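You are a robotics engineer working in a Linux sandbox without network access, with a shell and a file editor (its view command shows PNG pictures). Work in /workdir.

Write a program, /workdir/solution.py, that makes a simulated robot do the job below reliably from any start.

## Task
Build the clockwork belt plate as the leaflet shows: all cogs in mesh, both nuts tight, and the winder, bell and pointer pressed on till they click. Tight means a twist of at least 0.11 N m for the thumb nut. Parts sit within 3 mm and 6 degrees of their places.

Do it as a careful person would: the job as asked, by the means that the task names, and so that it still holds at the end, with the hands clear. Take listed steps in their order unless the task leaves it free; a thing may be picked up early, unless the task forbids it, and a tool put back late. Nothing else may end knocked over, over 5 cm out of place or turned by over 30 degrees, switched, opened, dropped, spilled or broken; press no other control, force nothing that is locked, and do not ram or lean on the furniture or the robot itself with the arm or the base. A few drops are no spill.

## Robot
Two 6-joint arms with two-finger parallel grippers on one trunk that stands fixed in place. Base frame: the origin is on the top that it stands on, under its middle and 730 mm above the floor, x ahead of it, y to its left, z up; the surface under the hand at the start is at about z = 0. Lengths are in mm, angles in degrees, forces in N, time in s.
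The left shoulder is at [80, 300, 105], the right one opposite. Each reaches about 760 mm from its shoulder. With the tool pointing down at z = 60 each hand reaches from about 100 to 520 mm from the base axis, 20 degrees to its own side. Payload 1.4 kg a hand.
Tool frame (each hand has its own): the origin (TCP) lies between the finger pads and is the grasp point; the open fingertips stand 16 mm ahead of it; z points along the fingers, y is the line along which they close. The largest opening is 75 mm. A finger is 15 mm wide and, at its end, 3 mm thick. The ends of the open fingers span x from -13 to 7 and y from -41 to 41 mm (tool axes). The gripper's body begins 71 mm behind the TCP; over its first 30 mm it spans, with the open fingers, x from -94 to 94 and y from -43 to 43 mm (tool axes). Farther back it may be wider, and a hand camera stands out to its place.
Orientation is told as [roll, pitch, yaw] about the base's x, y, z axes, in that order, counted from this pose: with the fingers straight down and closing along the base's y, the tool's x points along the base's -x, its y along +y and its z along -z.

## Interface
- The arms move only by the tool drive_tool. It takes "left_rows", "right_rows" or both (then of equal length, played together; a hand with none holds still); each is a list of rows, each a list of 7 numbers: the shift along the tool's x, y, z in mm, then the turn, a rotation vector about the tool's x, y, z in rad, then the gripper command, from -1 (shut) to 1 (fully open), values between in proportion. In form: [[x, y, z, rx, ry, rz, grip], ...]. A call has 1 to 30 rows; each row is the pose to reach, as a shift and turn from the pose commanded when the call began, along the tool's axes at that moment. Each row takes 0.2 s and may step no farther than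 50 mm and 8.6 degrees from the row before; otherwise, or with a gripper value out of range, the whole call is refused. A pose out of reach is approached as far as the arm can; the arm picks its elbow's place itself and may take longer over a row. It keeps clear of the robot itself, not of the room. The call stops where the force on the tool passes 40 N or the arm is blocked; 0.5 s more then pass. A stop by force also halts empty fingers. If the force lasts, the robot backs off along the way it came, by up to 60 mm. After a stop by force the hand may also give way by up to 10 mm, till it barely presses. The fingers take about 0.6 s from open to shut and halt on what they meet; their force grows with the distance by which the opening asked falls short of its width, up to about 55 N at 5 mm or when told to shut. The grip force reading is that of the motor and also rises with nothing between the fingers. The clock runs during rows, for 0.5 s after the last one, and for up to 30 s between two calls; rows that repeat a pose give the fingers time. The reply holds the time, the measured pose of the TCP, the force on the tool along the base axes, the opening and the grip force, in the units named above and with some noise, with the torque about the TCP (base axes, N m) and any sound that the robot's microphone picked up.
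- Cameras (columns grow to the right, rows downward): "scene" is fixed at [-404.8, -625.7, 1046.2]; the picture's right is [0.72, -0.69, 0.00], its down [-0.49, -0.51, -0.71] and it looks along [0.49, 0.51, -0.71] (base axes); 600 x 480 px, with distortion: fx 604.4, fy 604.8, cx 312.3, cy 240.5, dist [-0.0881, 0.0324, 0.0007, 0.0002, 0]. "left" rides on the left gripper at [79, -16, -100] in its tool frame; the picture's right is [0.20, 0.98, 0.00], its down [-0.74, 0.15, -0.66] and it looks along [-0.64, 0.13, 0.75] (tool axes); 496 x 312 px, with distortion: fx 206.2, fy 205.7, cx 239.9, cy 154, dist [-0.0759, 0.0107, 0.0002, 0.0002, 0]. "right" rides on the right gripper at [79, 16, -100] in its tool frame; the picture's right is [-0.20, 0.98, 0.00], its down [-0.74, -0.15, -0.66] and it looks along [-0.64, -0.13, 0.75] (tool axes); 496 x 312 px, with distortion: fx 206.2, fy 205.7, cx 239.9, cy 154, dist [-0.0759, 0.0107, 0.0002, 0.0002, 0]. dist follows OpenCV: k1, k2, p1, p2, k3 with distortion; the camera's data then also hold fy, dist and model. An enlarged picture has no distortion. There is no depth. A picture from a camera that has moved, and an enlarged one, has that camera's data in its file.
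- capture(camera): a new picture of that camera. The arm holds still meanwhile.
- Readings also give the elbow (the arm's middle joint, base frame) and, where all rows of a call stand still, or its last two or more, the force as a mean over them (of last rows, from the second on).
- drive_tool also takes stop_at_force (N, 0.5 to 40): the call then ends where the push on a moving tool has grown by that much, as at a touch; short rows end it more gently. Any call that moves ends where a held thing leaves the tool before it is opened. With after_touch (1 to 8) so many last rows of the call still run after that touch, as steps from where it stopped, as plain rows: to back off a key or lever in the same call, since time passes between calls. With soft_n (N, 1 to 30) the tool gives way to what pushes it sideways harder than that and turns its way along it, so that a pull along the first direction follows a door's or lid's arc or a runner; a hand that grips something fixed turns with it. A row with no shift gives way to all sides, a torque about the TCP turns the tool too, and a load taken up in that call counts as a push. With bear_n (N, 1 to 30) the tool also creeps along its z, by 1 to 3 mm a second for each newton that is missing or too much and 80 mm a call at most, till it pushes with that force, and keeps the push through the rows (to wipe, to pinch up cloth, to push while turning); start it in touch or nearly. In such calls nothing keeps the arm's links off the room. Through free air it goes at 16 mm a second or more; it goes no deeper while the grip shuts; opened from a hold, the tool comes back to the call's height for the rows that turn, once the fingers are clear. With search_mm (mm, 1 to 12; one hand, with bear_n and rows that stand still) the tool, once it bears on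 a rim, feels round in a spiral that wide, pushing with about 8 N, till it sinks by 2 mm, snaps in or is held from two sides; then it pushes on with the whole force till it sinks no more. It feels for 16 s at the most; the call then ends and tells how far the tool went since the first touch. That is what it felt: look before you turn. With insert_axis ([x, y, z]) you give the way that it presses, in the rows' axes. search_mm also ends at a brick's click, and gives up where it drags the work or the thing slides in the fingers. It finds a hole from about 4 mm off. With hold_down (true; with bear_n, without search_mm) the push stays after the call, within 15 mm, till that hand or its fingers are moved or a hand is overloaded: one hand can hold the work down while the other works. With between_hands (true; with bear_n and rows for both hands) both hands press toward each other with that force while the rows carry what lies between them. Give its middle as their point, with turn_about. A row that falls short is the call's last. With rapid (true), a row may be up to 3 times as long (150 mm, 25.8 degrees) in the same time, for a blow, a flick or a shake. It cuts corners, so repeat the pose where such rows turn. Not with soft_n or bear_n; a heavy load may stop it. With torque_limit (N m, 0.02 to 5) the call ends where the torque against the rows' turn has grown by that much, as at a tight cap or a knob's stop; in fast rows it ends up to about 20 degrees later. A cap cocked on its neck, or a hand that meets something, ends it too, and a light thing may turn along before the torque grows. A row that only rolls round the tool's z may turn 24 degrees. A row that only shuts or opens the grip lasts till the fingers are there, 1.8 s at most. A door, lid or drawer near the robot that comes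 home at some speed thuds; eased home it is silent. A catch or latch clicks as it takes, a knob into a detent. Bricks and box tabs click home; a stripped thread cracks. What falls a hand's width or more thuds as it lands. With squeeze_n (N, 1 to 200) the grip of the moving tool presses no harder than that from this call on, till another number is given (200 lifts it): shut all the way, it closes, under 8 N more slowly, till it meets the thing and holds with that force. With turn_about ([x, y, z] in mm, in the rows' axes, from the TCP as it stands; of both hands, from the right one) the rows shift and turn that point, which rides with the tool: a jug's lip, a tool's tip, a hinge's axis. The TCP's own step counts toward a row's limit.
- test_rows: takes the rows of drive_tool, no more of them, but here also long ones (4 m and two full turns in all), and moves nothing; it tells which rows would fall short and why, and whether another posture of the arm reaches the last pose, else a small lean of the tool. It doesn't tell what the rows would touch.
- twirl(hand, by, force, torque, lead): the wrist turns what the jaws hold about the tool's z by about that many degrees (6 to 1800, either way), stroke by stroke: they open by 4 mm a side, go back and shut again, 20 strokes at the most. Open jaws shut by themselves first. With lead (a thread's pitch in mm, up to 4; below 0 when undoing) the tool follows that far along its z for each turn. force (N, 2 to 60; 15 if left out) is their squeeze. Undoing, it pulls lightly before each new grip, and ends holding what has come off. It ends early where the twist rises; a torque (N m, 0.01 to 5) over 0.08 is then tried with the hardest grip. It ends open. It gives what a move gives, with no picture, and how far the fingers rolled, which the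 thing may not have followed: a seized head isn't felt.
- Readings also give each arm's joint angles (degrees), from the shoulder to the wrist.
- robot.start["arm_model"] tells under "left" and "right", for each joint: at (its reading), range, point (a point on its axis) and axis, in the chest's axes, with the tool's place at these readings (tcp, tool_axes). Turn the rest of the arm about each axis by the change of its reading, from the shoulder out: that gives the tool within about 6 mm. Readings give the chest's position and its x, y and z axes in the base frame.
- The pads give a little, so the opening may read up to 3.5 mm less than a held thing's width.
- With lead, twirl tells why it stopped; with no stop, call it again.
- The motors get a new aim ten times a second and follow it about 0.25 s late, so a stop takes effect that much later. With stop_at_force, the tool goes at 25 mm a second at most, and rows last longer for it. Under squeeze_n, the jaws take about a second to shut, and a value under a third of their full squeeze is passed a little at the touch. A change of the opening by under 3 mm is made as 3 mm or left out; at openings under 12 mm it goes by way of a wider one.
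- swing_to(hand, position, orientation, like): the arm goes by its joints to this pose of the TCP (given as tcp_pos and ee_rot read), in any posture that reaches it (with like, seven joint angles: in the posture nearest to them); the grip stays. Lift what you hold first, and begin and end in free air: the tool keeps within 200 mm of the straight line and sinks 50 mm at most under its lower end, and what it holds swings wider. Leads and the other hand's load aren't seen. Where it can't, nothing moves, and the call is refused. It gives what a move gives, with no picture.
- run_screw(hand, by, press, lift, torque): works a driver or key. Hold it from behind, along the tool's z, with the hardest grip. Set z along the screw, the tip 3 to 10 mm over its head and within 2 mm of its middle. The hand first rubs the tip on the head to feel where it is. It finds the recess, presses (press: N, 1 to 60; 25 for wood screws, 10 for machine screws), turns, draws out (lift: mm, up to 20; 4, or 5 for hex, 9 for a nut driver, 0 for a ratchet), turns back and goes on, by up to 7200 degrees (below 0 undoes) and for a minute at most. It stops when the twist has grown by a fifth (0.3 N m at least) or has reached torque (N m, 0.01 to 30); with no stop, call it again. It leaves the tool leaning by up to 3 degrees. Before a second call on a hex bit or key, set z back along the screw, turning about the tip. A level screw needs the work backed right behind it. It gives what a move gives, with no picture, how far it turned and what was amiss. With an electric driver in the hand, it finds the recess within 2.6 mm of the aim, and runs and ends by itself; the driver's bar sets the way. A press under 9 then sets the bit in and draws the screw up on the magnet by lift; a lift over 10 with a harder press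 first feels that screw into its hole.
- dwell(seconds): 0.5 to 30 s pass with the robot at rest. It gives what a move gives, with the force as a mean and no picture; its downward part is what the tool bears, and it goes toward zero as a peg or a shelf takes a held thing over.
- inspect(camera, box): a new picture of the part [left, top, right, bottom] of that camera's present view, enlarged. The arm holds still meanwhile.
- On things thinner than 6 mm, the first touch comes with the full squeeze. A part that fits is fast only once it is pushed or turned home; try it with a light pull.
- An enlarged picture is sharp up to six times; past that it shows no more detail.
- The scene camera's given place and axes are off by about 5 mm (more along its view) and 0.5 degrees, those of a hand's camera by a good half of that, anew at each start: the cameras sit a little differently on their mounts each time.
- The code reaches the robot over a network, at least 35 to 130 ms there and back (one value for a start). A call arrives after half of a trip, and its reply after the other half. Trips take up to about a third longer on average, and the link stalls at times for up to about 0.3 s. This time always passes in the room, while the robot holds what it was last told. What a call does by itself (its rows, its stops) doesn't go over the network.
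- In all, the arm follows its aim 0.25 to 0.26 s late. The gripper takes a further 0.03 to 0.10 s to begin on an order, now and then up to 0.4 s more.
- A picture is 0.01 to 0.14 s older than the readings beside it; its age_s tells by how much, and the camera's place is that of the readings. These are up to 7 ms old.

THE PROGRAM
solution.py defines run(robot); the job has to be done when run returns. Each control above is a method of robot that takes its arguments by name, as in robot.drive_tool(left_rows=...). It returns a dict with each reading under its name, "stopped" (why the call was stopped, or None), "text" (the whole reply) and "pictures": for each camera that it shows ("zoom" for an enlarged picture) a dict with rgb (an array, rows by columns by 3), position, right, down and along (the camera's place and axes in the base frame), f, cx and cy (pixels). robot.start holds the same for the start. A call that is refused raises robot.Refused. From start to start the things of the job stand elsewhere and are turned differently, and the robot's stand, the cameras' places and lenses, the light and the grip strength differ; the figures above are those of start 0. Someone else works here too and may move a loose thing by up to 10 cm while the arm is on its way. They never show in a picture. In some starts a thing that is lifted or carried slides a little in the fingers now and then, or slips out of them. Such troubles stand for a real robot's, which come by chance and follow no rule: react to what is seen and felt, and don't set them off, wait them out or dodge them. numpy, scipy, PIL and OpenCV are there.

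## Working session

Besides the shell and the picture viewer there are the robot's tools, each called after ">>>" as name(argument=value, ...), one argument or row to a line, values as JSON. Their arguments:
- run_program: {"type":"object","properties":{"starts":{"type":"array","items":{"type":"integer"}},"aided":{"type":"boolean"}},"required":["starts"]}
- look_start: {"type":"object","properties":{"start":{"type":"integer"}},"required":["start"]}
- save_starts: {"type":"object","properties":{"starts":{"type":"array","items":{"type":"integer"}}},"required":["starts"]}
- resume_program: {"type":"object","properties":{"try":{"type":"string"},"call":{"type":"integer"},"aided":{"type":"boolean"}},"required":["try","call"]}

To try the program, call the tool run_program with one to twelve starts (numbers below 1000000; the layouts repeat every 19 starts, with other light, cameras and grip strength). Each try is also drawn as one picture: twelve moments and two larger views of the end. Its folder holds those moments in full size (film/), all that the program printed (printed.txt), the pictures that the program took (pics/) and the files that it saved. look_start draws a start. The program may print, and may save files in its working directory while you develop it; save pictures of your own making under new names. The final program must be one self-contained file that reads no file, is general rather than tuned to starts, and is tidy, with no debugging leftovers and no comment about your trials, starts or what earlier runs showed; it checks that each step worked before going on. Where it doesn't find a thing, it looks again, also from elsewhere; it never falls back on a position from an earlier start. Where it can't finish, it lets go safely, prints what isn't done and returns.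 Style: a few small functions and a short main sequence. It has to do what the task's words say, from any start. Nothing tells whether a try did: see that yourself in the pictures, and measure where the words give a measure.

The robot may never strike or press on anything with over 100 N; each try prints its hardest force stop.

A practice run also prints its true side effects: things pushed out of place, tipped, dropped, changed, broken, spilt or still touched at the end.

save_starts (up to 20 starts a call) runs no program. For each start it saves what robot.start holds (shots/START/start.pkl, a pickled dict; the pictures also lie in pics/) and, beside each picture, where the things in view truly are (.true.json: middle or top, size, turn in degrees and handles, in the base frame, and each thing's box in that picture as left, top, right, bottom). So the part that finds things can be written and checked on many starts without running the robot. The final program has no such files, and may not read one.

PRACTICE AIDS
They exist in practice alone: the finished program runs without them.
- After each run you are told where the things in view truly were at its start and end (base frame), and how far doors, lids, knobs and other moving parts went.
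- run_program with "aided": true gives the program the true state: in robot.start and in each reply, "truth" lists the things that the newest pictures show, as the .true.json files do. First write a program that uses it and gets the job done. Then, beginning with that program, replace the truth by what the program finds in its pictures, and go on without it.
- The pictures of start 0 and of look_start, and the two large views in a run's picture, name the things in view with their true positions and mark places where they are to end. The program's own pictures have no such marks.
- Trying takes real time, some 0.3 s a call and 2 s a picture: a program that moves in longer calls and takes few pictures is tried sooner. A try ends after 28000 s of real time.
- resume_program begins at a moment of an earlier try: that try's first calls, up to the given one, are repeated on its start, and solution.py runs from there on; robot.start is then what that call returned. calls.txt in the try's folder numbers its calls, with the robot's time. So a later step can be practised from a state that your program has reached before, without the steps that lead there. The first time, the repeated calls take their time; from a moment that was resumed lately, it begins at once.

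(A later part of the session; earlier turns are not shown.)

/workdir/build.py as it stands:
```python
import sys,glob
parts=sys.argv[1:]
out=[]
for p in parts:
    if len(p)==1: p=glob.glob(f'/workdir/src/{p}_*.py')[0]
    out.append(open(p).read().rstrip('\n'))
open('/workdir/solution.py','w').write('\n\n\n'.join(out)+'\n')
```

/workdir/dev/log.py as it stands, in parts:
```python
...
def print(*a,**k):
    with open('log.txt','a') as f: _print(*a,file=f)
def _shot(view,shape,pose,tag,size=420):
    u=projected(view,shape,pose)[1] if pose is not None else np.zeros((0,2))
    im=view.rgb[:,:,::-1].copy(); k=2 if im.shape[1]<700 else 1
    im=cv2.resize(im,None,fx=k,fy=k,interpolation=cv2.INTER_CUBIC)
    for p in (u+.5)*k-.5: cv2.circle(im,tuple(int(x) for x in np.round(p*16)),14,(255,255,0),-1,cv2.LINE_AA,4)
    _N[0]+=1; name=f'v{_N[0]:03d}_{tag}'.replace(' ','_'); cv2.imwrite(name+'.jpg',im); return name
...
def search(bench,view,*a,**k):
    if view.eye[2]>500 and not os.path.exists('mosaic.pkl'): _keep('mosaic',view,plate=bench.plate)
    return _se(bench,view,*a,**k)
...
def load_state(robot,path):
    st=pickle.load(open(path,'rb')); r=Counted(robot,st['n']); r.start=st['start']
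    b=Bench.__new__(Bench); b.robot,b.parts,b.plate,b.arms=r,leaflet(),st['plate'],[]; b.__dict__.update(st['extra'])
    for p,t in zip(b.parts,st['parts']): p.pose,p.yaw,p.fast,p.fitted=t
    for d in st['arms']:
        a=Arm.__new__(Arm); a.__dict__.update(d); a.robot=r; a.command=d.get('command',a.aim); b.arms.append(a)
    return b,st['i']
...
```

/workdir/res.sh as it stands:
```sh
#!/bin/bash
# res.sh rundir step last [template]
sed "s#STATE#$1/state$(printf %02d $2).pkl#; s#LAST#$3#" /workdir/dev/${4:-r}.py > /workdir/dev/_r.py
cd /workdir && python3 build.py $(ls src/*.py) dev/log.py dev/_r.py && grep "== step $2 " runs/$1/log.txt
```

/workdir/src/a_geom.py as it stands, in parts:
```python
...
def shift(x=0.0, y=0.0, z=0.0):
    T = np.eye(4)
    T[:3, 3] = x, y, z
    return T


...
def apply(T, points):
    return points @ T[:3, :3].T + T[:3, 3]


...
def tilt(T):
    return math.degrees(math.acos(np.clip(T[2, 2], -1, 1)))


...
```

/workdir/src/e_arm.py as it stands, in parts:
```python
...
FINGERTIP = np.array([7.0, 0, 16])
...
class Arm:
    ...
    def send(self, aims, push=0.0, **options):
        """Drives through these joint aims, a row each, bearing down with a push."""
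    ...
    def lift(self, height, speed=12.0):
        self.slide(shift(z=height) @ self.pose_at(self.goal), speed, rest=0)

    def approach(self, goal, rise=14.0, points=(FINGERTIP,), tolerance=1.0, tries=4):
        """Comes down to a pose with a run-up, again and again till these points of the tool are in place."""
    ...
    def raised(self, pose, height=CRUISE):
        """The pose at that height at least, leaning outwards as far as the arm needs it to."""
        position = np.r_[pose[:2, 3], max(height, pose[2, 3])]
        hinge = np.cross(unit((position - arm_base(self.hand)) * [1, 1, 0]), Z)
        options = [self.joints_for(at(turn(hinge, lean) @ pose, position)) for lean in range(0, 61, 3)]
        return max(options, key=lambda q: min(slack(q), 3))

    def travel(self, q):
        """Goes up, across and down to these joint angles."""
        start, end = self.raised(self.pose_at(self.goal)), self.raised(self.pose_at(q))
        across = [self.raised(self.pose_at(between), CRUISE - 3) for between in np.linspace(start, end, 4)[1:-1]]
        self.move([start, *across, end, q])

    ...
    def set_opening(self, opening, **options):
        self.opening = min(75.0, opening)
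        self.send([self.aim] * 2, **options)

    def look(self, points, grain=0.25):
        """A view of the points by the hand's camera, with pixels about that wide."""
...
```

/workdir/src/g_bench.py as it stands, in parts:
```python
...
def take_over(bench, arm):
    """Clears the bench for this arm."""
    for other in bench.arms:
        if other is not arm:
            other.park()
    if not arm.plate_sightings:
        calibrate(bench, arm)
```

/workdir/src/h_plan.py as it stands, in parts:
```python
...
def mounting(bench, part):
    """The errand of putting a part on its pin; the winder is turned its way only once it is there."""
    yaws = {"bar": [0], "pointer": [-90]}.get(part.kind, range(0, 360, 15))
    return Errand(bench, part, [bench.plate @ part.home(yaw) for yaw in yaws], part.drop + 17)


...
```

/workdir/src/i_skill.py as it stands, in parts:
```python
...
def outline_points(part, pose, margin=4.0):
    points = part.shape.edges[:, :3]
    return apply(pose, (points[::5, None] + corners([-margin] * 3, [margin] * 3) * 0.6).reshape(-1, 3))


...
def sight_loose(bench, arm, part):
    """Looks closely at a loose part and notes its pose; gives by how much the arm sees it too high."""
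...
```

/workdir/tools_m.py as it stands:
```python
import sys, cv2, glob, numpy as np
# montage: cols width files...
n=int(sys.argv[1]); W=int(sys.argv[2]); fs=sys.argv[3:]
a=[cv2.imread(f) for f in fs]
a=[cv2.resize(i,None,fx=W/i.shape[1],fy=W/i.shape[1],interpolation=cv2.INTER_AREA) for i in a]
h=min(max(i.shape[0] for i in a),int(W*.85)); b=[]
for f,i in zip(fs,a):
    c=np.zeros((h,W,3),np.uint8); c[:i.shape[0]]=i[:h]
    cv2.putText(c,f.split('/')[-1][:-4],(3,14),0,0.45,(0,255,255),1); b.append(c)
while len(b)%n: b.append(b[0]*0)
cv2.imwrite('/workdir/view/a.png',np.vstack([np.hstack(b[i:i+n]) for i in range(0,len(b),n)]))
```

>>> run_program(
  starts=[0,1,3,7,10,14,16,18],
)

```text
start 0: the program ran to its end; ended at 255 s after 160 calls; force stops 0; side effects: none; picture: runs/023_start0/film.png
truly, at the start (base frame, mm): belt plate middle [317.0, 50.0, 36.0], turned -90.0 degrees; large gold cog middle [346.0, -292.0, 18.0], turned 28.0 degrees; copper double cog middle [344.0, -144.0, 22.0], turned -35.0 degrees; middle silver cog middle [112.0, 117.0, 8.0], turned 74.0 degrees; gold double cog middle [345.0, 215.0, 22.0], turned 92.0 degrees; single copper cog middle [453.0, 315.0, 18.0], turned -167.0 degrees; small silver cog middle [462.0, -240.0, 18.0], turned -97.0 degrees; cream collar middle [498.0, 238.0, 14.0], turned -21.0 degrees; bridge bar middle [455.0, 50.0, 22.0], turned -90.0 degrees; black pillar middle [275.0, 367.0, 23.0], turned -168.0 degrees; black pillar middle [486.0, 40.0, 23.0], turned -126.0 degrees; thumb nut middle [498.0, 175.0, 16.0], turned 14.0 degrees; thumb nut middle [103.0, -144.0, 7.0], turned -120.0 degrees; silver bell middle [252.0, 321.0, 18.0], turned 29.0 degrees; red pointer middle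 [485.0, -161.0, 16.0], turned 117.0 degrees; green project board middle [370.0, 50.0, 10.0], turned -90.0 degrees
truly, at the end (base frame, mm): belt plate middle [317.0, 51.0, 36.0], turned -90.0 degrees; large gold cog middle [346.0, -292.0, 18.0], turned 28.0 degrees; copper double cog middle [344.0, -144.0, 22.0], turned -35.0 degrees; middle silver cog middle [112.0, 117.0, 8.0], turned 74.0 degrees; gold double cog middle [345.0, 215.0, 22.0], turned 92.0 degrees; single copper cog middle [453.0, 315.0, 18.0], turned -167.0 degrees; small silver cog middle [462.0, -240.0, 18.0], turned -98.0 degrees; cream collar middle [498.0, 238.0, 14.0], turned -21.0 degrees; bridge bar middle [455.0, 50.0, 22.0], turned -90.0 degrees; black pillar middle [275.0, 367.0, 23.0], turned -168.0 degrees; black pillar middle [486.0, 40.0, 23.0], turned -126.0 degrees; thumb nut middle [498.0, 175.0, 16.0], turned 14.0 degrees; thumb nut middle [103.0, -144.0, 7.0], turned -120.0 degrees; butterfly winder middle [305.0, 104.0, 55.0], turned 90.0 degrees; silver bell middle [305.0, 13.0, 47.0], turned -48.0 degrees; red pointer middle [301.0, -34.0, 45.0], turned -90.0 degrees

start 1: the program ran to its end; ended at 478 s after 333 calls; force stops 0; side effects: none; picture: runs/023_start1/film.png
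truly, at the start (base frame, mm): belt plate middle [317.0, 50.0, 36.0], turned -90.0 degrees; large gold cog middle [368.0, -271.0, 18.0], turned 162.0 degrees; copper double cog middle [401.0, -140.0, 22.0], turned 106.0 degrees; middle silver cog middle [206.0, 233.0, 17.0], turned 135.0 degrees; gold double cog middle [282.0, 268.0, 22.0], turned -75.0 degrees; single copper cog middle [373.0, 346.0, 18.0], turned -130.0 degrees; small silver cog middle [184.0, -156.0, 9.0], turned -37.0 degrees; cream collar middle [253.0, 364.0, 14.0], turned -15.0 degrees; bridge bar middle [455.0, 50.0, 22.0], turned -90.0 degrees; black pillar middle [467.0, 318.0, 23.0], turned 142.0 degrees; black pillar middle [493.0, -198.0, 23.0], turned -63.0 degrees; thumb nut middle [507.0, 250.0, 16.0], turned 25.0 degrees; thumb nut middle [285.0, -269.0, 16.0], turned 91.0 degrees; butterfly winder middle [481.0, -152.0, 14.0], turned 108.0 degrees; silver bell middle [504.0, 146.0, 18.0], turned -32.0 degrees; red pointer middle [411.0, -40.0, 16.0], turned 134.0 degrees
truly, at the end (base frame, mm): belt plate middle [317.0, 50.0, 36.0], turned -90.0 degrees; large gold cog middle [368.0, -271.0, 18.0], turned 162.0 degrees; copper double cog middle [401.0, -140.0, 22.0], turned 107.0 degrees; middle silver cog middle [206.0, 233.0, 17.0], turned 135.0 degrees; gold double cog middle [282.0, 268.0, 22.0], turned -75.0 degrees; single copper cog middle [373.0, 346.0, 18.0], turned -130.0 degrees; small silver cog middle [184.0, -156.0, 9.0], turned -37.0 degrees; cream collar middle [253.0, 364.0, 14.0], turned -15.0 degrees; bridge bar middle [455.0, 50.0, 22.0], turned -90.0 degrees; black pillar middle [467.0, 318.0, 23.0], turned 142.0 degrees; black pillar middle [493.0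, -198.0, 23.0], turned -63.0 degrees; thumb nut middle [507.0, 250.0, 16.0], turned 25.0 degrees; thumb nut middle [285.0, -269.0, 16.0], turned 91.0 degrees; butterfly winder middle [305.0, 104.0, 55.0], turned 90.0 degrees; silver bell middle [513.0, 152.0, 18.0], turned -31.0 degrees; red pointer middle [292.0, -42.0, 23.0], turned -25.0 degrees

start 3: the program ran to its end; ended at 294 s after 191 calls; force stops 0; side effects: none; picture: runs/023_start3/film.png
truly, at the start (base frame, mm): belt plate middle [317.0, 150.0, 36.0], turned -90.0 degrees; large gold cog middle [200.0, -119.0, 17.0], turned 176.0 degrees; copper double cog middle [357.0, -29.0, 22.0], turned 136.0 degrees; middle silver cog middle [265.0, 320.0, 17.0], turned 22.0 degrees; gold double cog middle [190.0, 366.0, 18.0], turned 106.0 degrees; single copper cog middle [278.0, 434.0, 18.0], turned -166.0 degrees; small silver cog middle [491.0, -35.0, 18.0], turned -146.0 degrees; cream collar middle [380.0, 424.0, 14.0], turned 41.0 degrees; bridge bar middle [455.0, 150.0, 22.0], turned -90.0 degrees; black pillar middle [423.0, 366.0, 23.0], turned 117.0 degrees; black pillar middle [375.0, -161.0, 23.0], turned 59.0 degrees; thumb nut middle [491.0, 391.0, 16.0], turned 35.0 degrees; thumb nut middle [511.0, 276.0, 16.0], turned -126.0 degrees; butterfly winder middle [487.0, -132.0, 14.0], turned -115.0 degrees; silver bell middle [434.0, 412.0, 18.0], turned 74.0 degrees; red pointer middle [236.0, -190.0, 16.0], turned -91.0 degrees
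truly, at the end (base frame, mm): belt plate middle [317.0, 150.0, 36.0], turned -90.0 degrees; large gold cog middle [200.0, -119.0, 17.0], turned 176.0 degrees; copper double cog middle [357.0, -29.0, 22.0], turned 136.0 degrees; middle silver cog middle [265.0, 320.0, 17.0], turned 22.0 degrees; gold double cog middle [190.0, 366.0, 18.0], turned 106.0 degrees; single copper cog middle [278.0, 434.0, 18.0], turned -166.0 degrees; small silver cog middle [491.0, -35.0, 18.0], turned -146.0 degrees; cream collar middle [380.0, 424.0, 14.0], turned 41.0 degrees; bridge bar middle [455.0, 150.0, 22.0], turned -90.0 degrees; black pillar middle [423.0, 366.0, 23.0], turned 117.0 degrees; black pillar middle [375.0, -161.0, 23.0], turned 59.0 degrees; thumb nut middle [491.0, 391.0, 16.0], turned 35.0 degrees; thumb nut middle [511.0, 276.0, 16.0], turned -126.0 degrees; butterfly winder middle [305.0, 204.0, 55.0], turned 90.0 degrees; silver bell middle [305.0, 113.0, 47.0], turned 11.0 degrees; red pointer middle [301.0, 65.0, 45.0], turned -91.0 degrees

start 7: the program ran to its end; ended at 325 s after 191 calls; force stops 0; side effects: none; picture: runs/023_start7/film.png
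truly, at the start (base frame, mm): belt plate middle [267.0, 200.0, 36.0], turned -90.0 degrees; copper double cog middle [115.0, 56.0, 13.0], turned 87.0 degrees; middle silver cog middle [215.0, 370.0, 17.0], turned 22.0 degrees; gold double cog middle [295.0, 365.0, 22.0], turned 92.0 degrees; single copper cog middle [280.0, 543.0, 18.0], turned 23.0 degrees; small silver cog middle [316.0, -65.0, 18.0], turned 74.0 degrees; cream collar middle [390.0, 500.0, 14.0], turned -158.0 degrees; bridge bar middle [405.0, 200.0, 22.0], turned -90.0 degrees; black pillar middle [130.0, 457.0, 14.0], turned -118.0 degrees; black pillar middle [356.0, -128.0, 23.0], turned 84.0 degrees; thumb nut middle [450.0, 396.0, 16.0], turned 70.0 degrees; thumb nut middle [189.0, 26.0, 16.0], turned 70.0 degrees; butterfly winder middle [413.0, -92.0, 14.0], turned 180.0 degrees; silver bell middle [199.0, 526.0, 18.0], turned -47.0 degrees; red pointer middle [461.0, 277.0, 16.0], turned 38.0 degrees; green project board middle [320.0, 200.0, 10.0], turned -90.0 degrees
truly, at the end (base frame, mm): belt plate middle [267.0, 200.0, 36.0], turned -90.0 degrees; large gold cog middle [295.0, 25.0, 18.0], turned 36.0 degrees; copper double cog middle [113.0, 58.0, 13.0], turned 86.0 degrees; middle silver cog middle [215.0, 370.0, 17.0], turned 22.0 degrees; gold double cog middle [295.0, 365.0, 22.0], turned 92.0 degrees; single copper cog middle [280.0, 543.0, 18.0], turned 23.0 degrees; small silver cog middle [316.0, -65.0, 18.0], turned 74.0 degrees; cream collar middle [390.0, 500.0, 14.0], turned -158.0 degrees; bridge bar middle [405.0, 200.0, 22.0], turned -90.0 degrees; black pillar middle [130.0, 457.0, 14.0], turned -118.0 degrees; black pillar middle [356.0, -128.0, 23.0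], turned 84.0 degrees; thumb nut middle [450.0, 396.0, 16.0], turned 70.0 degrees; butterfly winder middle [255.0, 254.0, 55.0], turned 89.0 degrees; silver bell middle [255.0, 163.0, 47.0], turned -136.0 degrees; red pointer middle [251.0, 115.0, 45.0], turned -89.0 degrees

start 10: the program ran to its end; ended at 254 s after 154 calls; force stops 0; side effects: none; picture: runs/023_start10/film.png
truly, at the start (base frame, mm): belt plate middle [317.0, 150.0, 36.0], turned -90.0 degrees; large gold cog middle [414.0, -159.0, 18.0], turned -6.0 degrees; copper double cog middle [193.0, -41.0, 18.0], turned 105.0 degrees; middle silver cog middle [146.0, 215.0, 8.0], turned -106.0 degrees; gold double cog middle [345.0, 315.0, 22.0], turned 92.0 degrees; single copper cog middle [361.0, 449.0, 18.0], turned -79.0 degrees; small silver cog middle [378.0, -76.0, 18.0], turned -41.0 degrees; cream collar middle [497.0, 157.0, 14.0], turned 102.0 degrees; bridge bar middle [455.0, 150.0, 22.0], turned -90.0 degrees; black pillar middle [422.0, 461.0, 23.0], turned -80.0 degrees; black pillar middle [323.0, -37.0, 23.0], turned 103.0 degrees; thumb nut middle [510.0, 100.0, 16.0], turned -8.0 degrees; thumb nut middle [268.0, -183.0, 16.0], turned 39.0 degrees; butterfly winder middle [501.0, 196.0, 14.0], turned 158.0 degrees; silver bell middle [498.0, 348.0, 18.0], turned -71.0 degrees; red pointer middle [433.0, 274.0, 16.0], turned -116.0 degrees
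truly, at the end (base frame, mm): belt plate middle [317.0, 150.0, 36.0], turned -90.0 degrees; large gold cog middle [414.0, -159.0, 18.0], turned -6.0 degrees; copper double cog middle [193.0, -41.0, 18.0], turned 105.0 degrees; middle silver cog middle [146.0, 215.0, 8.0], turned -106.0 degrees; gold double cog middle [345.0, 315.0, 22.0], turned 92.0 degrees; single copper cog middle [361.0, 449.0, 18.0], turned -79.0 degrees; small silver cog middle [378.0, -76.0, 18.0], turned -41.0 degrees; cream collar middle [497.0, 157.0, 14.0], turned 102.0 degrees; bridge bar middle [455.0, 150.0, 22.0], turned -90.0 degrees; black pillar middle [422.0, 461.0, 23.0], turned -80.0 degrees; black pillar middle [323.0, -37.0, 23.0], turned 103.0 degrees; thumb nut middle [510.0, 100.0, 16.0], turned -8.0 degrees; thumb nut middle [268.0, -183.0, 16.0], turned 39.0 degrees; butterfly winder middle [305.0, 204.0, 55.0], turned 90.0 degrees; silver bell middle [501.0, 348.0, 18.0], turned -62.0 degrees; red pointer middle [301.0, 65.0, 45.0], turned -91.0 degrees

start 14: the program ran to its end; ended at 353 s after 207 calls; force stops 0; side effects: none; picture: runs/023_start14/film.png
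truly, at the start (base frame, mm): belt plate middle [317.0, 100.0, 36.0], turned -90.0 degrees; large gold cog middle [345.0, -75.0, 18.0], turned 36.0 degrees; copper double cog middle [463.0, -92.0, 22.0], turned -79.0 degrees; middle silver cog middle [265.0, 270.0, 17.0], turned 22.0 degrees; gold double cog middle [345.0, 265.0, 22.0], turned 92.0 degrees; single copper cog middle [300.0, 394.0, 18.0], turned 15.0 degrees; small silver cog middle [267.0, -191.0, 18.0], turned -85.0 degrees; cream collar middle [525.0, 345.0, 14.0], turned 8.0 degrees; bridge bar middle [455.0, 100.0, 22.0], turned -90.0 degrees; black pillar middle [393.0, 384.0, 23.0], turned -2.0 degrees; black pillar middle [355.0, -207.0, 23.0], turned 125.0 degrees; thumb nut middle [438.0, 404.0, 16.0], turned -131.0 degrees; thumb nut middle [217.0, -188.0, 16.0], turned -146.0 degrees; butterfly winder middle [537.0, -150.0, 10.0], turned -103.0 degrees; silver bell middle [208.0, 362.0, 18.0], turned 27.0 degrees; red pointer middle [405.0, -218.0, 16.0], turned -177.0 degrees
truly, at the end (base frame, mm): belt plate middle [318.0, 100.0, 36.0], turned -90.0 degrees; large gold cog middle [345.0, -75.0, 18.0], turned 36.0 degrees; copper double cog middle [463.0, -92.0, 22.0], turned -79.0 degrees; middle silver cog middle [265.0, 270.0, 17.0], turned 22.0 degrees; gold double cog middle [345.0, 265.0, 22.0], turned 92.0 degrees; single copper cog middle [300.0, 394.0, 18.0], turned 15.0 degrees; small silver cog middle [267.0, -191.0, 18.0], turned -84.0 degrees; cream collar middle [525.0, 345.0, 14.0], turned 8.0 degrees; bridge bar middle [455.0, 100.0, 22.0], turned -90.0 degrees; black pillar middle [393.0, 384.0, 23.0], turned -2.0 degrees; black pillar middle [355.0, -207.0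, 23.0], turned 125.0 degrees; thumb nut middle [438.0, 404.0, 16.0], turned -131.0 degrees; thumb nut middle [217.0, -188.0, 16.0], turned -146.0 degrees; butterfly winder middle [310.0, 150.0, 60.0], turned 85.0 degrees; silver bell middle [208.0, 362.0, 18.0], turned 27.0 degrees; red pointer middle [283.0, -38.0, 16.0], turned -102.0 degrees

start 16: the program crashed; ended at 91 s after 53 calls; force stops 0; side effects: cw key is still touched; picture: runs/023_start16/film.png
truly, at the start (base frame, mm): belt plate middle [317.0, 50.0, 36.0], turned -90.0 degrees; large gold cog middle [482.0, -213.0, 18.0], turned 15.0 degrees; copper double cog middle [218.0, -140.0, 22.0], turned 33.0 degrees; middle silver cog middle [265.0, 220.0, 17.0], turned 22.0 degrees; gold double cog middle [345.0, 215.0, 22.0], turned 92.0 degrees; single copper cog middle [238.0, 307.0, 18.0], turned 28.0 degrees; small silver cog middle [260.0, -221.0, 18.0], turned 79.0 degrees; cream collar middle [496.0, -20.0, 14.0], turned 176.0 degrees; bridge bar middle [455.0, 50.0, 22.0], turned -90.0 degrees; black pillar middle [507.0, 158.0, 23.0], turned -10.0 degrees; black pillar middle [499.0, 211.0, 23.0], turned 46.0 degrees; thumb nut middle [315.0, 314.0, 16.0], turned 72.0 degrees; thumb nut middle [299.0, -125.0, 16.0], turned 71.0 degrees; butterfly winder middle [276.0, -299.0, 14.0], turned -95.0 degrees; silver bell middle [383.0, 372.0, 18.0], turned -69.0 degrees; red pointer middle [410.0, -220.0, 16.0], turned 93.0 degrees
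truly, at the end (base frame, mm): belt plate middle [317.0, 50.0, 36.0], turned -90.0 degrees; large gold cog middle [482.0, -213.0, 18.0], turned 15.0 degrees; copper double cog middle [218.0, -140.0, 22.0], turned 33.0 degrees; middle silver cog middle [265.0, 220.0, 17.0], turned 22.0 degrees; gold double cog middle [345.0, 215.0, 22.0], turned 92.0 degrees; single copper cog middle [238.0, 307.0, 18.0], turned 27.0 degrees; small silver cog middle [260.0, -221.0, 18.0], turned 79.0 degrees; cream collar middle [496.0, -20.0, 14.0], turned 175.0 degrees; bridge bar middle [455.0, 50.0, 22.0], turned -90.0 degrees; black pillar middle [507.0, 158.0, 23.0], turned -10.0 degrees; black pillar middle [499.0, 211.0, 23.0], turned 46.0 degrees; thumb nut middle [315.0, 314.0, 16.0], turned 72.0 degrees; thumb nut middle [299.0, -125.0, 16.0], turned 70.0 degrees; butterfly winder middle [275.0, -301.0, 86.0], turned -95.0 degrees; silver bell middle [383.0, 372.0, 18.0], turned -69.0 degrees; red pointer middle [410.0, -220.0, 16.0], turned 93.0 degrees
Traceback (most recent call last):
  File "solution.py", line 1630, in run
    try: install(bench,bench.parts[i])
         ~~~~~~~^^^^^^^^^^^^^^^^^^^^^^
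  File "solution.py", line 1534, in install
    raise Trouble(f"the {part.name} could not be fitted")
<run_path>.Trouble: the butterfly winder could not be fitted

During handling of the above exception, another exception occurred:

Traceback (most recent call last):
  File "solution.py", line 1632, in run
    print(e); free_hands(bench,bench.parts[i])
              ~~~~~~~~~~^^^^^^^^^^^^^^^^^^^^^^
  File "solution.py", line 1523, in free_hands
    put_down(arm, Errand(bench, part, [pose for poses in free_places(bench, part) for pose in poses[::2]], 22))
    ~~~~~~~~^^^^^^^^^^^^^^^^^^^^^^^^^^^^^^^^^^^^^^^^^^^^^^^^^^^^^^^^^^^^^^^^^^^^^^^^^^^^^^^^^^^^^^^^^^^^^^^^^^^
  File "solution.py", line 1293, in put_down
    raise Trouble(f"there is no place for the {errand.part.name}")
<run_path>.Trouble: there is no place for the butterfly winder

start 18: the program crashed; ended at 91 s after 57 calls; force stops 0; side effects: cw key is still touched; picture: runs/023_start18/film.png
truly, at the start (base frame, mm): belt plate middle [317.0, 100.0, 36.0], turned -90.0 degrees; large gold cog middle [311.0, -251.0, 18.0], turned -59.0 degrees; copper double cog middle [230.0, -102.0, 22.0], turned -180.0 degrees; middle silver cog middle [227.0, 276.0, 17.0], turned -7.0 degrees; gold double cog middle [345.0, 265.0, 22.0], turned 92.0 degrees; single copper cog middle [458.0, 247.0, 18.0], turned 95.0 degrees; small silver cog middle [412.0, -206.0, 18.0], turned 175.0 degrees; cream collar middle [503.0, -39.0, 14.0], turned -53.0 degrees; bridge bar middle [455.0, 100.0, 22.0], turned -90.0 degrees; black pillar middle [504.0, 367.0, 23.0], turned 64.0 degrees; black pillar middle [493.0, 298.0, 23.0], turned -128.0 degrees; thumb nut middle [228.0, 332.0, 16.0],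 turned -27.0 degrees; thumb nut middle [458.0, -155.0, 16.0], turned 47.0 degrees; butterfly winder middle [388.0, -84.0, 14.0], turned -150.0 degrees; silver bell middle [446.0, 325.0, 18.0], turned 117.0 degrees; red pointer middle [227.0, -161.0, 16.0], turned -135.0 degrees
truly, at the end (base frame, mm): belt plate middle [317.0, 100.0, 36.0], turned -90.0 degrees; large gold cog middle [311.0, -251.0, 18.0], turned -59.0 degrees; copper double cog middle [230.0, -102.0, 22.0], turned -180.0 degrees; middle silver cog middle [227.0, 276.0, 17.0], turned -7.0 degrees; gold double cog middle [345.0, 265.0, 22.0], turned 92.0 degrees; single copper cog middle [458.0, 247.0, 18.0], turned 95.0 degrees; small silver cog middle [412.0, -206.0, 18.0], turned 175.0 degrees; bridge bar middle [455.0, 100.0, 22.0], turned -90.0 degrees; black pillar middle [504.0, 367.0, 23.0], turned 64.0 degrees; black pillar middle [493.0, 298.0, 23.0], turned -128.0 degrees; thumb nut middle [228.0, 332.0, 16.0], turned -27.0 degrees; butterfly winder middle [381.0, -80.0, 88.0], turned -149.0 degrees; silver bell middle [446.0, 325.0, 18.0], turned 117.0 degrees; red pointer middle [227.0, -161.0, 16.0], turned -135.0 degrees; green project board middle [370.0, 100.0, 10.0], turned -90.0 degrees; clockwork leaflet middle [645.0, 114.0, 133.0], turned -89.0 degrees
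Traceback (most recent call last):
  File "solution.py", line 1630, in run
    try: install(bench,bench.parts[i])
         ~~~~~~~^^^^^^^^^^^^^^^^^^^^^^
  File "solution.py", line 1534, in install
    raise Trouble(f"the {part.name} could not be fitted")
<run_path>.Trouble: the butterfly winder could not be fitted

During handling of the above exception, another exception occurred:

Traceback (most recent call last):
  File "solution.py", line 1632, in run
    print(e); free_hands(bench,bench.parts[i])
              ~~~~~~~~~~^^^^^^^^^^^^^^^^^^^^^^
  File "solution.py", line 1523, in free_hands
    put_down(arm, Errand(bench, part, [pose for poses in free_places(bench, part) for pose in poses[::2]], 22))
    ~~~~~~~~^^^^^^^^^^^^^^^^^^^^^^^^^^^^^^^^^^^^^^^^^^^^^^^^^^^^^^^^^^^^^^^^^^^^^^^^^^^^^^^^^^^^^^^^^^^^^^^^^^^
  File "solution.py", line 1293, in put_down
    raise Trouble(f"there is no place for the {errand.part.name}")
<run_path>.Trouble: there is no place for the butterfly winder
```

```bash
cd /workdir; cat > lg.sh <<'E'
#!/bin/bash
# lg.sh run [from-pattern] [to-pattern]
d=$(ls -d /workdir/runs/$1 /workdir/runs/$1* 2>/dev/null| head -1)
sed -n "/${2:-.}/,${3:+/$3/}${3:-\$}p" $d/log.txt 2>/dev/null || true
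E
cat > lg.sh <<'E'
#!/usr/bin/env python3
import sys,glob,re
d=sorted(glob.glob('/workdir/runs/'+sys.argv[1])+glob.glob('/workdir/runs/'+sys.argv[1]+'_*'))[0]
a=sys.argv[2] if len(sys.argv)>2 else '.'; b=sys.argv[3] if len(sys.argv)>3 else None
on=False
for l in open(d+'/log.txt'):
    if on and b and re.search(b,l): break
    on=on or bool(re.search(a,l))
    if not on or l.startswith('    scene') and float(re.search(r' (-?\d\.\d\d) ',l).group(1))>.6: continue
    l=re.sub(r'np\.float64|array','',l); l=re.sub(r'(\.\d\d)\d+',r'\1',l); l=re.sub(r'[(),]','',l); l=re.sub(r' +',' ',l)
    l=l.replace('the commanded pose is now the measured one','').replace('butterfly_','').replace('[ ','[').replace(' ]',']')
    print(l.rstrip()[:150])
E
for s in 16 18; do ./lg.sh 023_start$s errors; done; ./lg.sh 023_start10 "step 13" "step 14";  ./lg.sh 023_start1 "step 13"
```

```text
 errors right [-0.11 0.1 0.15 -0.13 1.49 -2.52 7.31 8.29 0.18 -0.83 0.82 -4.42 -0.05 0.14 0.03] [[2.85 1.79 -4.95] [-0.03 -0.18 0.15] [-0.15 -0.17 0.3
 v008_loose_winder 0.86 [296.82 -298.4 16.08] 102.0
 loose [296.82 -298.4 16.08] -1.32
 v009_held_winder 0.88 [-1.83 -0.06 0.31 -0.02 -1.86 4.73]
Setback: there is no place for the butterfly winder.
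Setback: there is no place for the butterfly winder.
Setback: there is no place for the butterfly winder.
the butterfly winder could not be fitted
 errors left [0.81 -0.18 0.18 0.24 2.82 0.21 1.38 5.52 -0.1 -0.67 -2.87 2.14 -0.04 -0.03 -0.11] [[0.03 0.04 -0.05] [0.04 0.05 -0.02] [0.02 0.05 0.02]]
 v008_loose_winder 0.83 [394.23 -91.6 19.02] 102.3
 loose [394.23 -91.6 19.02] 1.55
 v009_held_winder 0.81 [-0.42 0.48 1.26 0.3 -1.25 -1.78]
Setback: there is no place for the butterfly winder.
Setback: there is no place for the butterfly winder.
Setback: there is no place for the butterfly winder.
the butterfly winder could not be fitted
== step 13 silver bell: call 97 494 s sim 158
silver bell [492.2 347.68 9.11] left 0.58
 v022_loose_silver_bell 0.85 [491.47 347.2 6.9] 0.8
 loose [491.76 347.34 6.83] -2.17
Setback: the fingers missed the part.
silver bell [491.76 347.34 9.] left 1.79
 v023_loose_silver_bell 0.85 [492.45 346.6 8.04] 0.8
 loose [492.41 346.69 8.09] -0.90
Setback: the fingers missed the part.
silver bell [492.41 346.69 9.] left 0.90
 v024_loose_silver_bell 0.83 [493.86 348.2 7.89] 0.7
 loose [493.84 348.25 7.82] -1.17
 ! 124 drive_tool stopped in row 2 left hand: the held thing left the tool;  ['stopped in row 2 left hand: the held thing left the tool; ']
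Setback: the left arm stopped: stopped in row 2 left hand: the held thing left the tool; .
the silver bell could not be fitted
== step 13 silver bell: call 118 528 s sim 193
silver bell [511.75 142.91 9.5] left 1.60
 v026_loose_silver_bell 0.76 [511.25 143.53 8.03] 0.3
 loose [511.26 143.56 8.08] -0.92
 ! 126 drive_tool stopped in row 4 left hand: the held thing left the tool;  ['stopped in row 4 left hand: the held thing left the tool; ']
Setback: the left arm stopped: stopped in row 4 left hand: the held thing left the tool; .
 v027_plate 0.77 [326.24 49.46 -0.05 0.01 0.03 -0.94] 1206
silver bell [517.63 147.84 9.36] left 7.43
 v028_loose_silver_bell 0.73 [518.03 148.93 10.94] 0.8
 loose [518. 148.94 11.09] 2.08
Setback: the fingers missed the part.
silver bell [518. 148.94 9.] left 2.35
 v029_loose_silver_bell 0.80 [518.23 147.68 8.09] 0.3
 loose [518.09 147.83 8.] -1.00
Setback: the fingers missed the part.
the silver bell could not be fitted
== step 14 red pointer: call 167 682 s sim 266
red pointer [421.9 -46.79 8.86] right 8.91
 v030_loose_red_pointer 0.79 [418.68 -45.18 7.05] 1.4
 loose [417.99 -45.7 7.09] -1.90
 v031_held_red_pointer 0.79 [-0.03 -0.36 -3.08 -1.26 -0.25 -0.82]
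 v032_held_red_pointer 0.77 [0.06 -0.48 -0.42 1.35 -0.44 2.23]
 v033_plate 0.74 [324.04 49.22 -0.75 -0.29 0.18 -0.52] 350
 aim [[-0.84 1.35 1.38]]
 depth 2.31 [-1.34 0.76]
 v034_held_red_pointer 0.75 [-0.04 0.13 -0.16 -0.45 0.05 0.33]
 press 8 7.08 [-2. 1.17] -0.34 [0.7 1.1 11.9]
 press 14 6.74 [-2.47 1.37] -0.34 [0.2 2.0 17.8]
 press 18 6.72 [-2.8 1.28] -0.43 [0.2 1.1 21.8]
 press 22 6.39 [-3.03 1.15] -0.44 [-0.1 0.1 23.7]
 press 26 4.70 [-4.23 0.16] -0.35 [-0.7 -0.3 27.7]
 press 29 2.05 [-4.47 -0.5] -0.45 [-0.6 0.4 29.8]
 v035_plate 0.69 [326.27 51.34 0.07 0.25 -0.26 -0.55] 542
 v036_held_red_pointer 0.12 [-2.16 4.32 2.64 0.45 -0.2 0.99]
Setback: the red pointer is not seen on its pin.
 v037_plate 0.69 [325.67 48.12 -0.83 -0.27 0.15 -0.65] 849
 v038_held_red_pointer 0.13 [-8.14 -1.94 -4. -0.31 0.23 1.3]
Setback: the red pointer is not seen on its pin.
 v039_plate 0.77 [326.26 49.4 0.28 0.01 0.03 -0.91] 1206
 scene red pointer 0.00 None
 v040_loose_red_pointer 0.00 None
 v041_loose_red_pointer 0.00 None
 v042_loose_red_pointer 0.00 None
 v043_loose_red_pointer 0.00 None
 v044_loose_red_pointer 0.00 None
 v045_loose_red_pointer 0.00 None
 v046_loose_red_pointer 0.00 None
 v047_loose_red_pointer 0.00 None
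 v048_loose_red_pointer 0.00 None
 v049_loose_red_pointer 0.00 None
 v050_loose_red_pointer 0.00 None
 v051_loose_red_pointer 0.00 None
 v052_loose_red_pointer 0.00 None
 v053_loose_red_pointer 0.00 None
 v054_loose_red_pointer 0.00 None
 v055_loose_red_pointer 0.00 None
 v056_loose_red_pointer 0.00 None
 v057_loose_red_pointer 0.00 None
 v058_loose_red_pointer 0.00 None
 v059_loose_red_pointer 0.00 None
 v060_loose_red_pointer 0.00 None
 v061_plate 0.77 [326.26 49.4 0.29 0.01 0.03 -0.91] 1206
 scene red pointer 0.00 None
Setback: the red pointer is not found.
the red pointer could not be fitted
== step 15 : call 333 1156 s sim 476
```

```bash
cd /workdir && ./lg.sh 023_start14 errors | grep -v "loose.*None" | head -70; grep -h -A1 " aim " runs/02[0-3]*/log.txt runs/01[4-9]*/log.txt | grep -v "^--" | paste - - | sed 's/  */ /g; s/\(\.[0-9][0-9]\)[0-9]*/\1/g' | cut -c1-90 | head -50
```

```text
 errors right [0.04 -0.31 0.63 0.6 1.82 1.03 -1.35 4.34 -0.01 -0.29 -1.45 -0.12 0.02 0.01 -0.03] [[-0.12 0.01 0.18] [0.13 0.08 -0.17] [-0.1 0.02 -0.02
 v008_loose_winder 0.76 [547.78 -157.56 4.67] 73.2
 loose [547.78 -157.56 4.67] -0.42
 v009_held_winder 0.74 [-1.77 0.86 1.31 1.05 -0.74 0.32]
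 v010_held_winder 0.74 [0.13 0.11 -0.42 -0.16 0.08 -0.12]
 v011_plate 0.75 [317.73 99.6 2.93 -0.42 0. -0.1] 906
 aim [[0.6 0.22 1.43]]
 depth 3.92 [0.31 0.61]
 v012_plate 0.69 [318.54 101.47 3.45 -0.01 -0.02 -0.31] 999
 v013_held_winder 0.38 [6.38 -0.12 3.36 0.31 1.31 2.25]
Setback: the butterfly winder is not seen on its pin.
 v014_plate 0.71 [314.03 109.04 -1.32 1.07 3.48 -1.67] 882
 v015_plate 0.68 [319.26 100.2 -0.2 -0.16 -0.02 -0.77] 910
 v016_plate 0.72 [319.39 101.49 0.26 -0.12 -0.17 0.09] 801
 v017_plate 0.67 [319.05 101.63 -0.47 0.16 -0.01 -0.12] 958
 v018_plate 0.67 [318.68 100.71 0.23 -0.16 -0.22 -0.57] 864
 errors left [0.36 0.04 -0.38 -2.81 1.4 1.29 -14.16 0.01 0.17 0.96 -0.58 0.14 -0.11 0. -0.1] [[-0.06 -0. -0.05] [-0.1 0.05 0.09] [-0.01 0.02 -0.06]]
 v019_plate 0.67 [317.85 103.04 -0.97 0.35 0.02 -0.29] 947
 v020_held_winder 0.30 [6.57 -6.56 3.34 0. -0.23 -4.62]
Setback: the butterfly winder is not seen on its pin.
 v021_plate 0.72 [318.47 100.13 -1.26 0.04 -0.01 -0.5] 1028
 scene butterfly winder 0.45 [524.55 49.79 18.58] 132.7
 v022_loose_winder 0.31 [196.32 440.07 5.42] 77.0
 v023_loose_winder 0.58 [192.31 147.27 18.86] 136.8
butterfly winder [192.31 147.27 18.86] left inf
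Setback: there is no way to bring the butterfly winder within reach.
the butterfly winder could not be fitted
== step 13 silver bell: call 118 526 s sim 198
silver bell [207.75 364.51 5.12] left inf
Setback: there is no way to bring the silver bell within reach.
 v024_plate 0.72 [318.47 100.13 -1.25 0.04 -0.01 -0.5] 1028
 scene butterfly winder 0.44 [524.66 0.45 18.6] 132.4
 scene silver bell 0.42 [277.85 13.27 9.04] 2.3
 v025_loose_winder 0.36 [330.23 206.29 17.41] 103.0
 v026_loose_silver_bell 0.85 [205.21 366.09 9.58] 1.7
silver bell [205.21 366.09 9.58] left 1.89
 v027_loose_silver_bell 0.88 [201.82 363.96 10.23] 1.2
 loose [201.85 364.08 10.37] 10.36
Setback: there is no way to take the silver bell.
silver bell [201.85 364.08 0.] left inf
Setback: there is no way to bring the silver bell within reach.
the silver bell could not be fitted
== step 14 red pointer: call 146 636 s sim 249
red pointer [409.91 -218.68 9.22] right 5.95
Setback: the red pointer is not where it was.
 v029_plate 0.72 [318.47 100.13 -1.26 0.04 -0.01 -0.51] 1028
 scene butterfly winder 0.45 [524.14 141.06 18.56] 133.3
 scene silver bell 0.49 [350.51 10.18 8.95] 1.8
red pointer [374.9 -260.18 9.11] right 5.76
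 v030_loose_red_pointer 0.78 [368.12 -259.62 8.99] 0.8
 loose [367.7 -259.57 9.49] 0.48
 v031_held_red_pointer 0.68 [0.62 0.32 0.26 1.42 0.51 -1.98]
 v032_held_red_pointer 0.70 [0.92 1.52 -3.34 -0.33 -2.06 2.38]
 v033_plate 0.68 [316.77 99.77 0.94 0.04 0.06 -0.42] 390
 aim [[0.16 -0.51 2.8]]
 depth 2.30 [-0.12 -1.65]
 v034_held_red_pointer 0.72 [0.09 0.27 -0.28 -0.03 0.4 0.1]
 press 8 5.43 [-0.76 -0.87] 0.04 [0.6 0.3 13.3]
 press 14 4.83 [-1. -0.87] 0.05 [0.6 -0.4 18.7]
 press 18 4.14 [-1.12 -0.82] 0.04 [0.3 -0.2 22.0]
 press 22 3.64 [-1.16 -0.72] 0.04 [-1.1 -1.5 26.2]
 press 26 -0.12 [-2.39 -2.03] 0.05 [-0.9 -2.0 28.4]
 press 29 -2.21 [-2.66 -2.23] 0.06 [-1.3 -1.5 29.2]
 v035_plate 0.67 [318.31 101.56 0.82 0.5 -0.31 -0.42] 545
 v036_held_red_pointer 0.13 [-1.45 5.49 2.1 -0.33 0.22 7.79]
Setback: the red pointer is not seen on its pin.
 v037_plate 0.65 [316.92 99.78 0.19 -0.03 0.11 -0.34] 923
 v038_held_red_pointer 0.18 [-9.65 -0.69 -2.88 -0.59 0.42 -0.82]
Setback: the red pointer is not seen on its pin.
the red pointer could not be fitted
 aim [[ 0.12 -0.18 0.63]]	 depth 7.00 [-0.17 -0.4 ]
 aim [[ 0.43 -0.33 2.54]]	 depth 5.19 [ 0.34 -0.49]
 aim [[-0.62 0.62 1.2 ]]	 depth 6.57 [-0.05 0.21]
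 aim [[ 0.03 0.37 -1.04]]	 depth 9.07 [0.28 0.34]
 aim [[-0.31 -0.03 2.37]]	 depth 3.51 [0.36 0.33]
 aim [[ 0.42 -0.1 2.6 ]]	 depth 5.73 [0.24 0.06]
 aim [[-0.12 -0.21 3.48]]	 depth -0.82 [ 0.41 -0.42]
 aim [[0.11 0.27 3.33]]	 depth -0.25 [ 0.86 -0.33]
 aim [[0.51 0.42 4.15]]	 depth -0.66 [0.99 0.1 ]
 aim [[ 0.35 -0.01 3.35]]	 depth -0.36 [ 0.93 -0.01]
 aim [[-0. -0.35 3.94]]	 depth 0.21 [ 0.39 -0.6 ]
 aim [[ 0.83 -0.52 4. ]]	 depth 4.47 [ 0.31 -0. ]
 aim [[-0.24 -0.05 2.94]]	 depth 4.89 [ 0.37 -0.02]
 aim [[ 0.58 -0.15 7.47]]	 depth 3.97 [0.74 0.23]
 aim [[ 0.55 -0.09 2.71]	 [ 0.44 -0.09 2.64]]
 aim [[-0.16 -0.14 1.72]]	 depth 6.07 [0.94 0.8 ]
 aim [[ 0.35 -0.38 1.41]]	 depth 3.57 [0.11 0.47]
 aim [[-0.1 0.59 2.48]]	 depth 5.80 [0.07 0.54]
 aim [[-0.43 -0.15 2.83]]	 depth 6.06 [-0.03 -0.23]
 aim [[-0.45 0.06 2.58]]	 depth 5.34 [ 0.15 -0.36]
 aim [[0.39 0.5 1.42]]	 depth 6.13 [-0.01 -0.23]
 aim [[ 0.13 -0.12 2.93]]	 depth 4.46 [0.84 1.16]
 aim [[-0.45 0.28 1.87]]	 depth 5.84 [ 0.01 -0.6 ]
 aim [[-0.84 1.35 1.38]]	 depth 2.31 [-1.34 0.76]
 aim [[-0.31 0.02 2.07]]	 depth 5.77 [ 0.32 -0.13]
 aim [[ 0.31 -0.14 2.2 ]]	 depth 6.78 [-0.43 0.32]
 aim [[0.6 0.22 1.43]]	 depth 3.92 [0.31 0.61]
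 aim [[ 0.16 -0.51 2.8 ]]	 depth 2.30 [-0.12 -1.65]
 aim [[-0.5 -0.55 1.68]]	 depth 7.24 [-0.59 -0.24]
 aim [[0.17 0.38 2.07]]	 depth 6.25 [0.28 0.31]
 aim [[0.74 0.2 3.44]]	 depth 5.23 [1.23 1.53]
 aim [[-0.73 -0.37 -0.74]]	 depth 2.97 [-0.75 -0.19]
 aim [[-0.15 0.33 3.62]]	 depth 4.58 [0.28 0.06]
 aim [[ 0.46 -0.35 2.61]]	 depth 4.39 [ 0.68 -1.06]
 aim [[ 0.04 0.36 -1.04]]	 depth 7.79 [ 0.58 -0.09]
 aim [[-0.05 0.25 2.1 ]]	 depth 6.73 [ 0.48 -0.15]
 aim [[-0.77 -0.08 0.59]]	 depth 7.05 [-0.07 0.43]
 aim [[ 0.3 -0.04 2.06]]	 depth 5.96 [ 0.59 -0.08]
 aim [[ 0.21 -0.06 4.35]]	 depth 3.96 [1.03 0.06]
 aim [[-0.14 0.01 4.2 ]]	 depth 4.89 [0.36 0.18]
 aim [[-0. -0.21 3.13]]	 depth 5.72 [-0.27 0.48]
 aim [[ 1.39 -0.39 2.93]]	 depth 5.76 [ 0.54 -0.08]
 aim [[0.01 0.57 4.5 ]]	 depth 4.47 [ 0.11 -0.38]
 aim [[0.4 0.28 2.42]	 [0.18 0.27 2.54]]
 aim [[-0.03 0.55 2.56]]	 depth 5.74 [-0.26 0.46]
 aim [[-0.4 0.11 3.74]]	 depth 5.00 [ 0.11 -0.15]
 aim [[-1.17 0.25 0.91]	 [-1.08 0.25 1.1 ]]
 aim [[0.24 0.16 2.31]]	 depth 6.29 [ 0.52 -0.25]
```

```bash
cd /workdir && r=runs/023_start14; python3 tools_m.py 4 400 $r/v010*.jpg $r/v013*.jpg $r/v020*.jpg $r/v031*.jpg $r/v032*.jpg $r/v033*.jpg runs/023_start1/v03[123]*.jpg runs/023_start1/v026*.jpg runs/023_start10/v022*.jpg runs/023_start0/*held_silver*.jpg
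```

```text
(no output)
```

View /workdir/view/a.png

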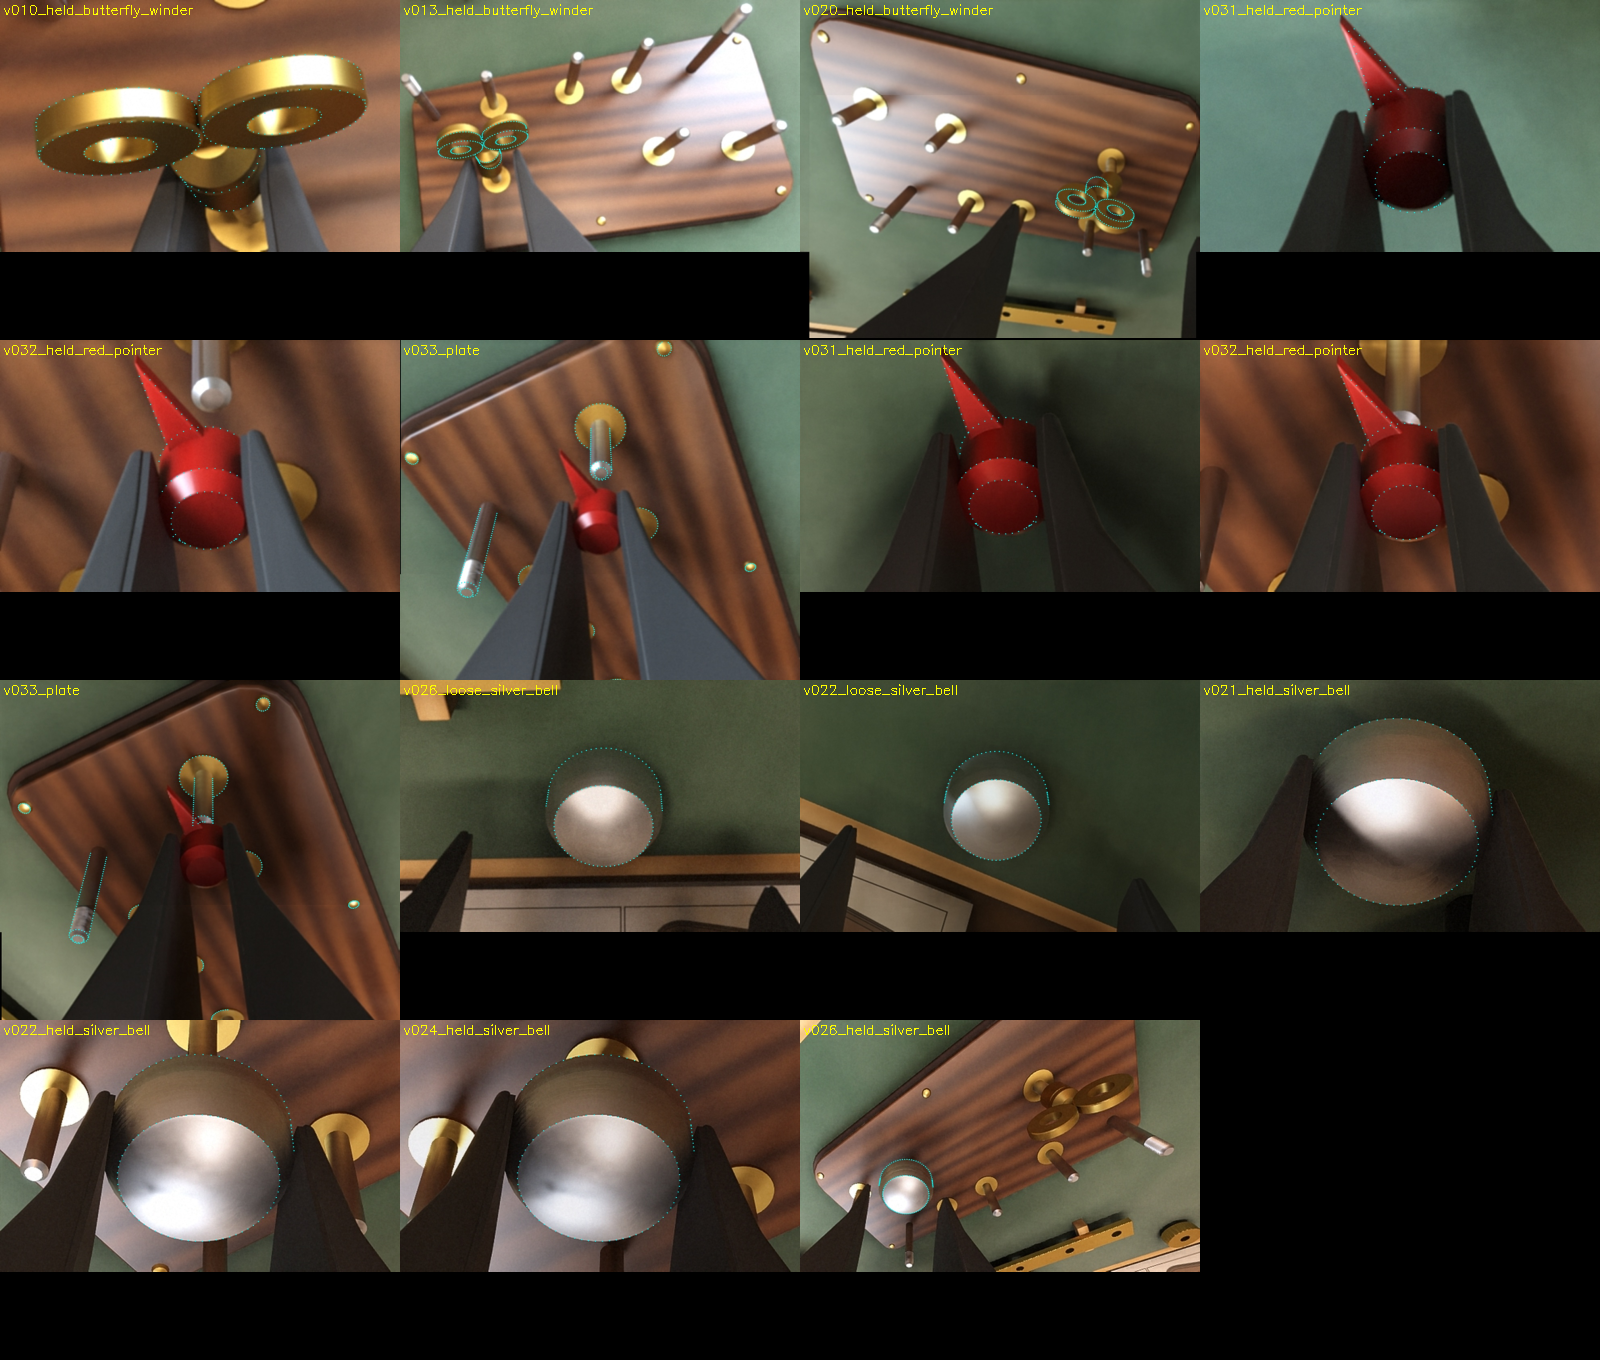

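```bash
cd /workdir && cat > dev/x5.py <<'E'
def run(robot):
    bench,first=load_state(robot,'/workdir/runs/STATE')
    part=bench.parts[13]; arm=bench.arms[0]; take_over(bench,arm)
    e=mounting(bench,part); _,grasp,w=e.grasp(arm,part.pose); arm.opening=75.; arm.travel(arm.raised(grasp,grasp[2,3]+35)); err=sight_loose(bench,arm,part)
    _,grasp,w=e.grasp(arm,part.pose); grasp=shift(z=err)@grasp; print(tilt(grasp))
    tip=lambda: apply(arm.pose,FINGERTIP)[2]-9-err
    arm.opening=46; arm.approach(grasp,20,tolerance=1.2,tries=3); print('at',tip(),(arm.pose-grasp)[:3,3])
    for p in 2,4,6,8: arm.send([arm.aim]*3,push=p); print('push',p,tip())
    for h,sq in (-1.5,20),(0,20),(2,20),(4,20),(6,20),(9,20),(-1.5,200),(0,200),(2,200),(4,200):
        arm.opening=46; arm.send([arm.aim]*3); arm.approach(shift(z=h)@grasp,12,tolerance=1.2,tries=1); a=tip()
        arm.set_opening(0,squeeze_n=sq); print('h',h,sq,'tip %.1f -> %.1f'%(a,tip()),'width',arm.width,arm.reply['left_grip_force'],arm.reply['left_force'])
        v=arm.look(outline_points(part,part.pose),.2); _shot(v,part.shape,None,'bell%s_%s'%(h,sq))
        try: arm.lift(6); arm.send([arm.aim]*8); print('   lifted',tip(),arm.width); arm.lift(-7)
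        except Stopped as e: print(e)
    arm.set_opening(46); arm.lift(30)
E
./res.sh 023_start10 13 14 x5
```

```text
== step 13 silver bell: call 97, 494 s, sim 158
```

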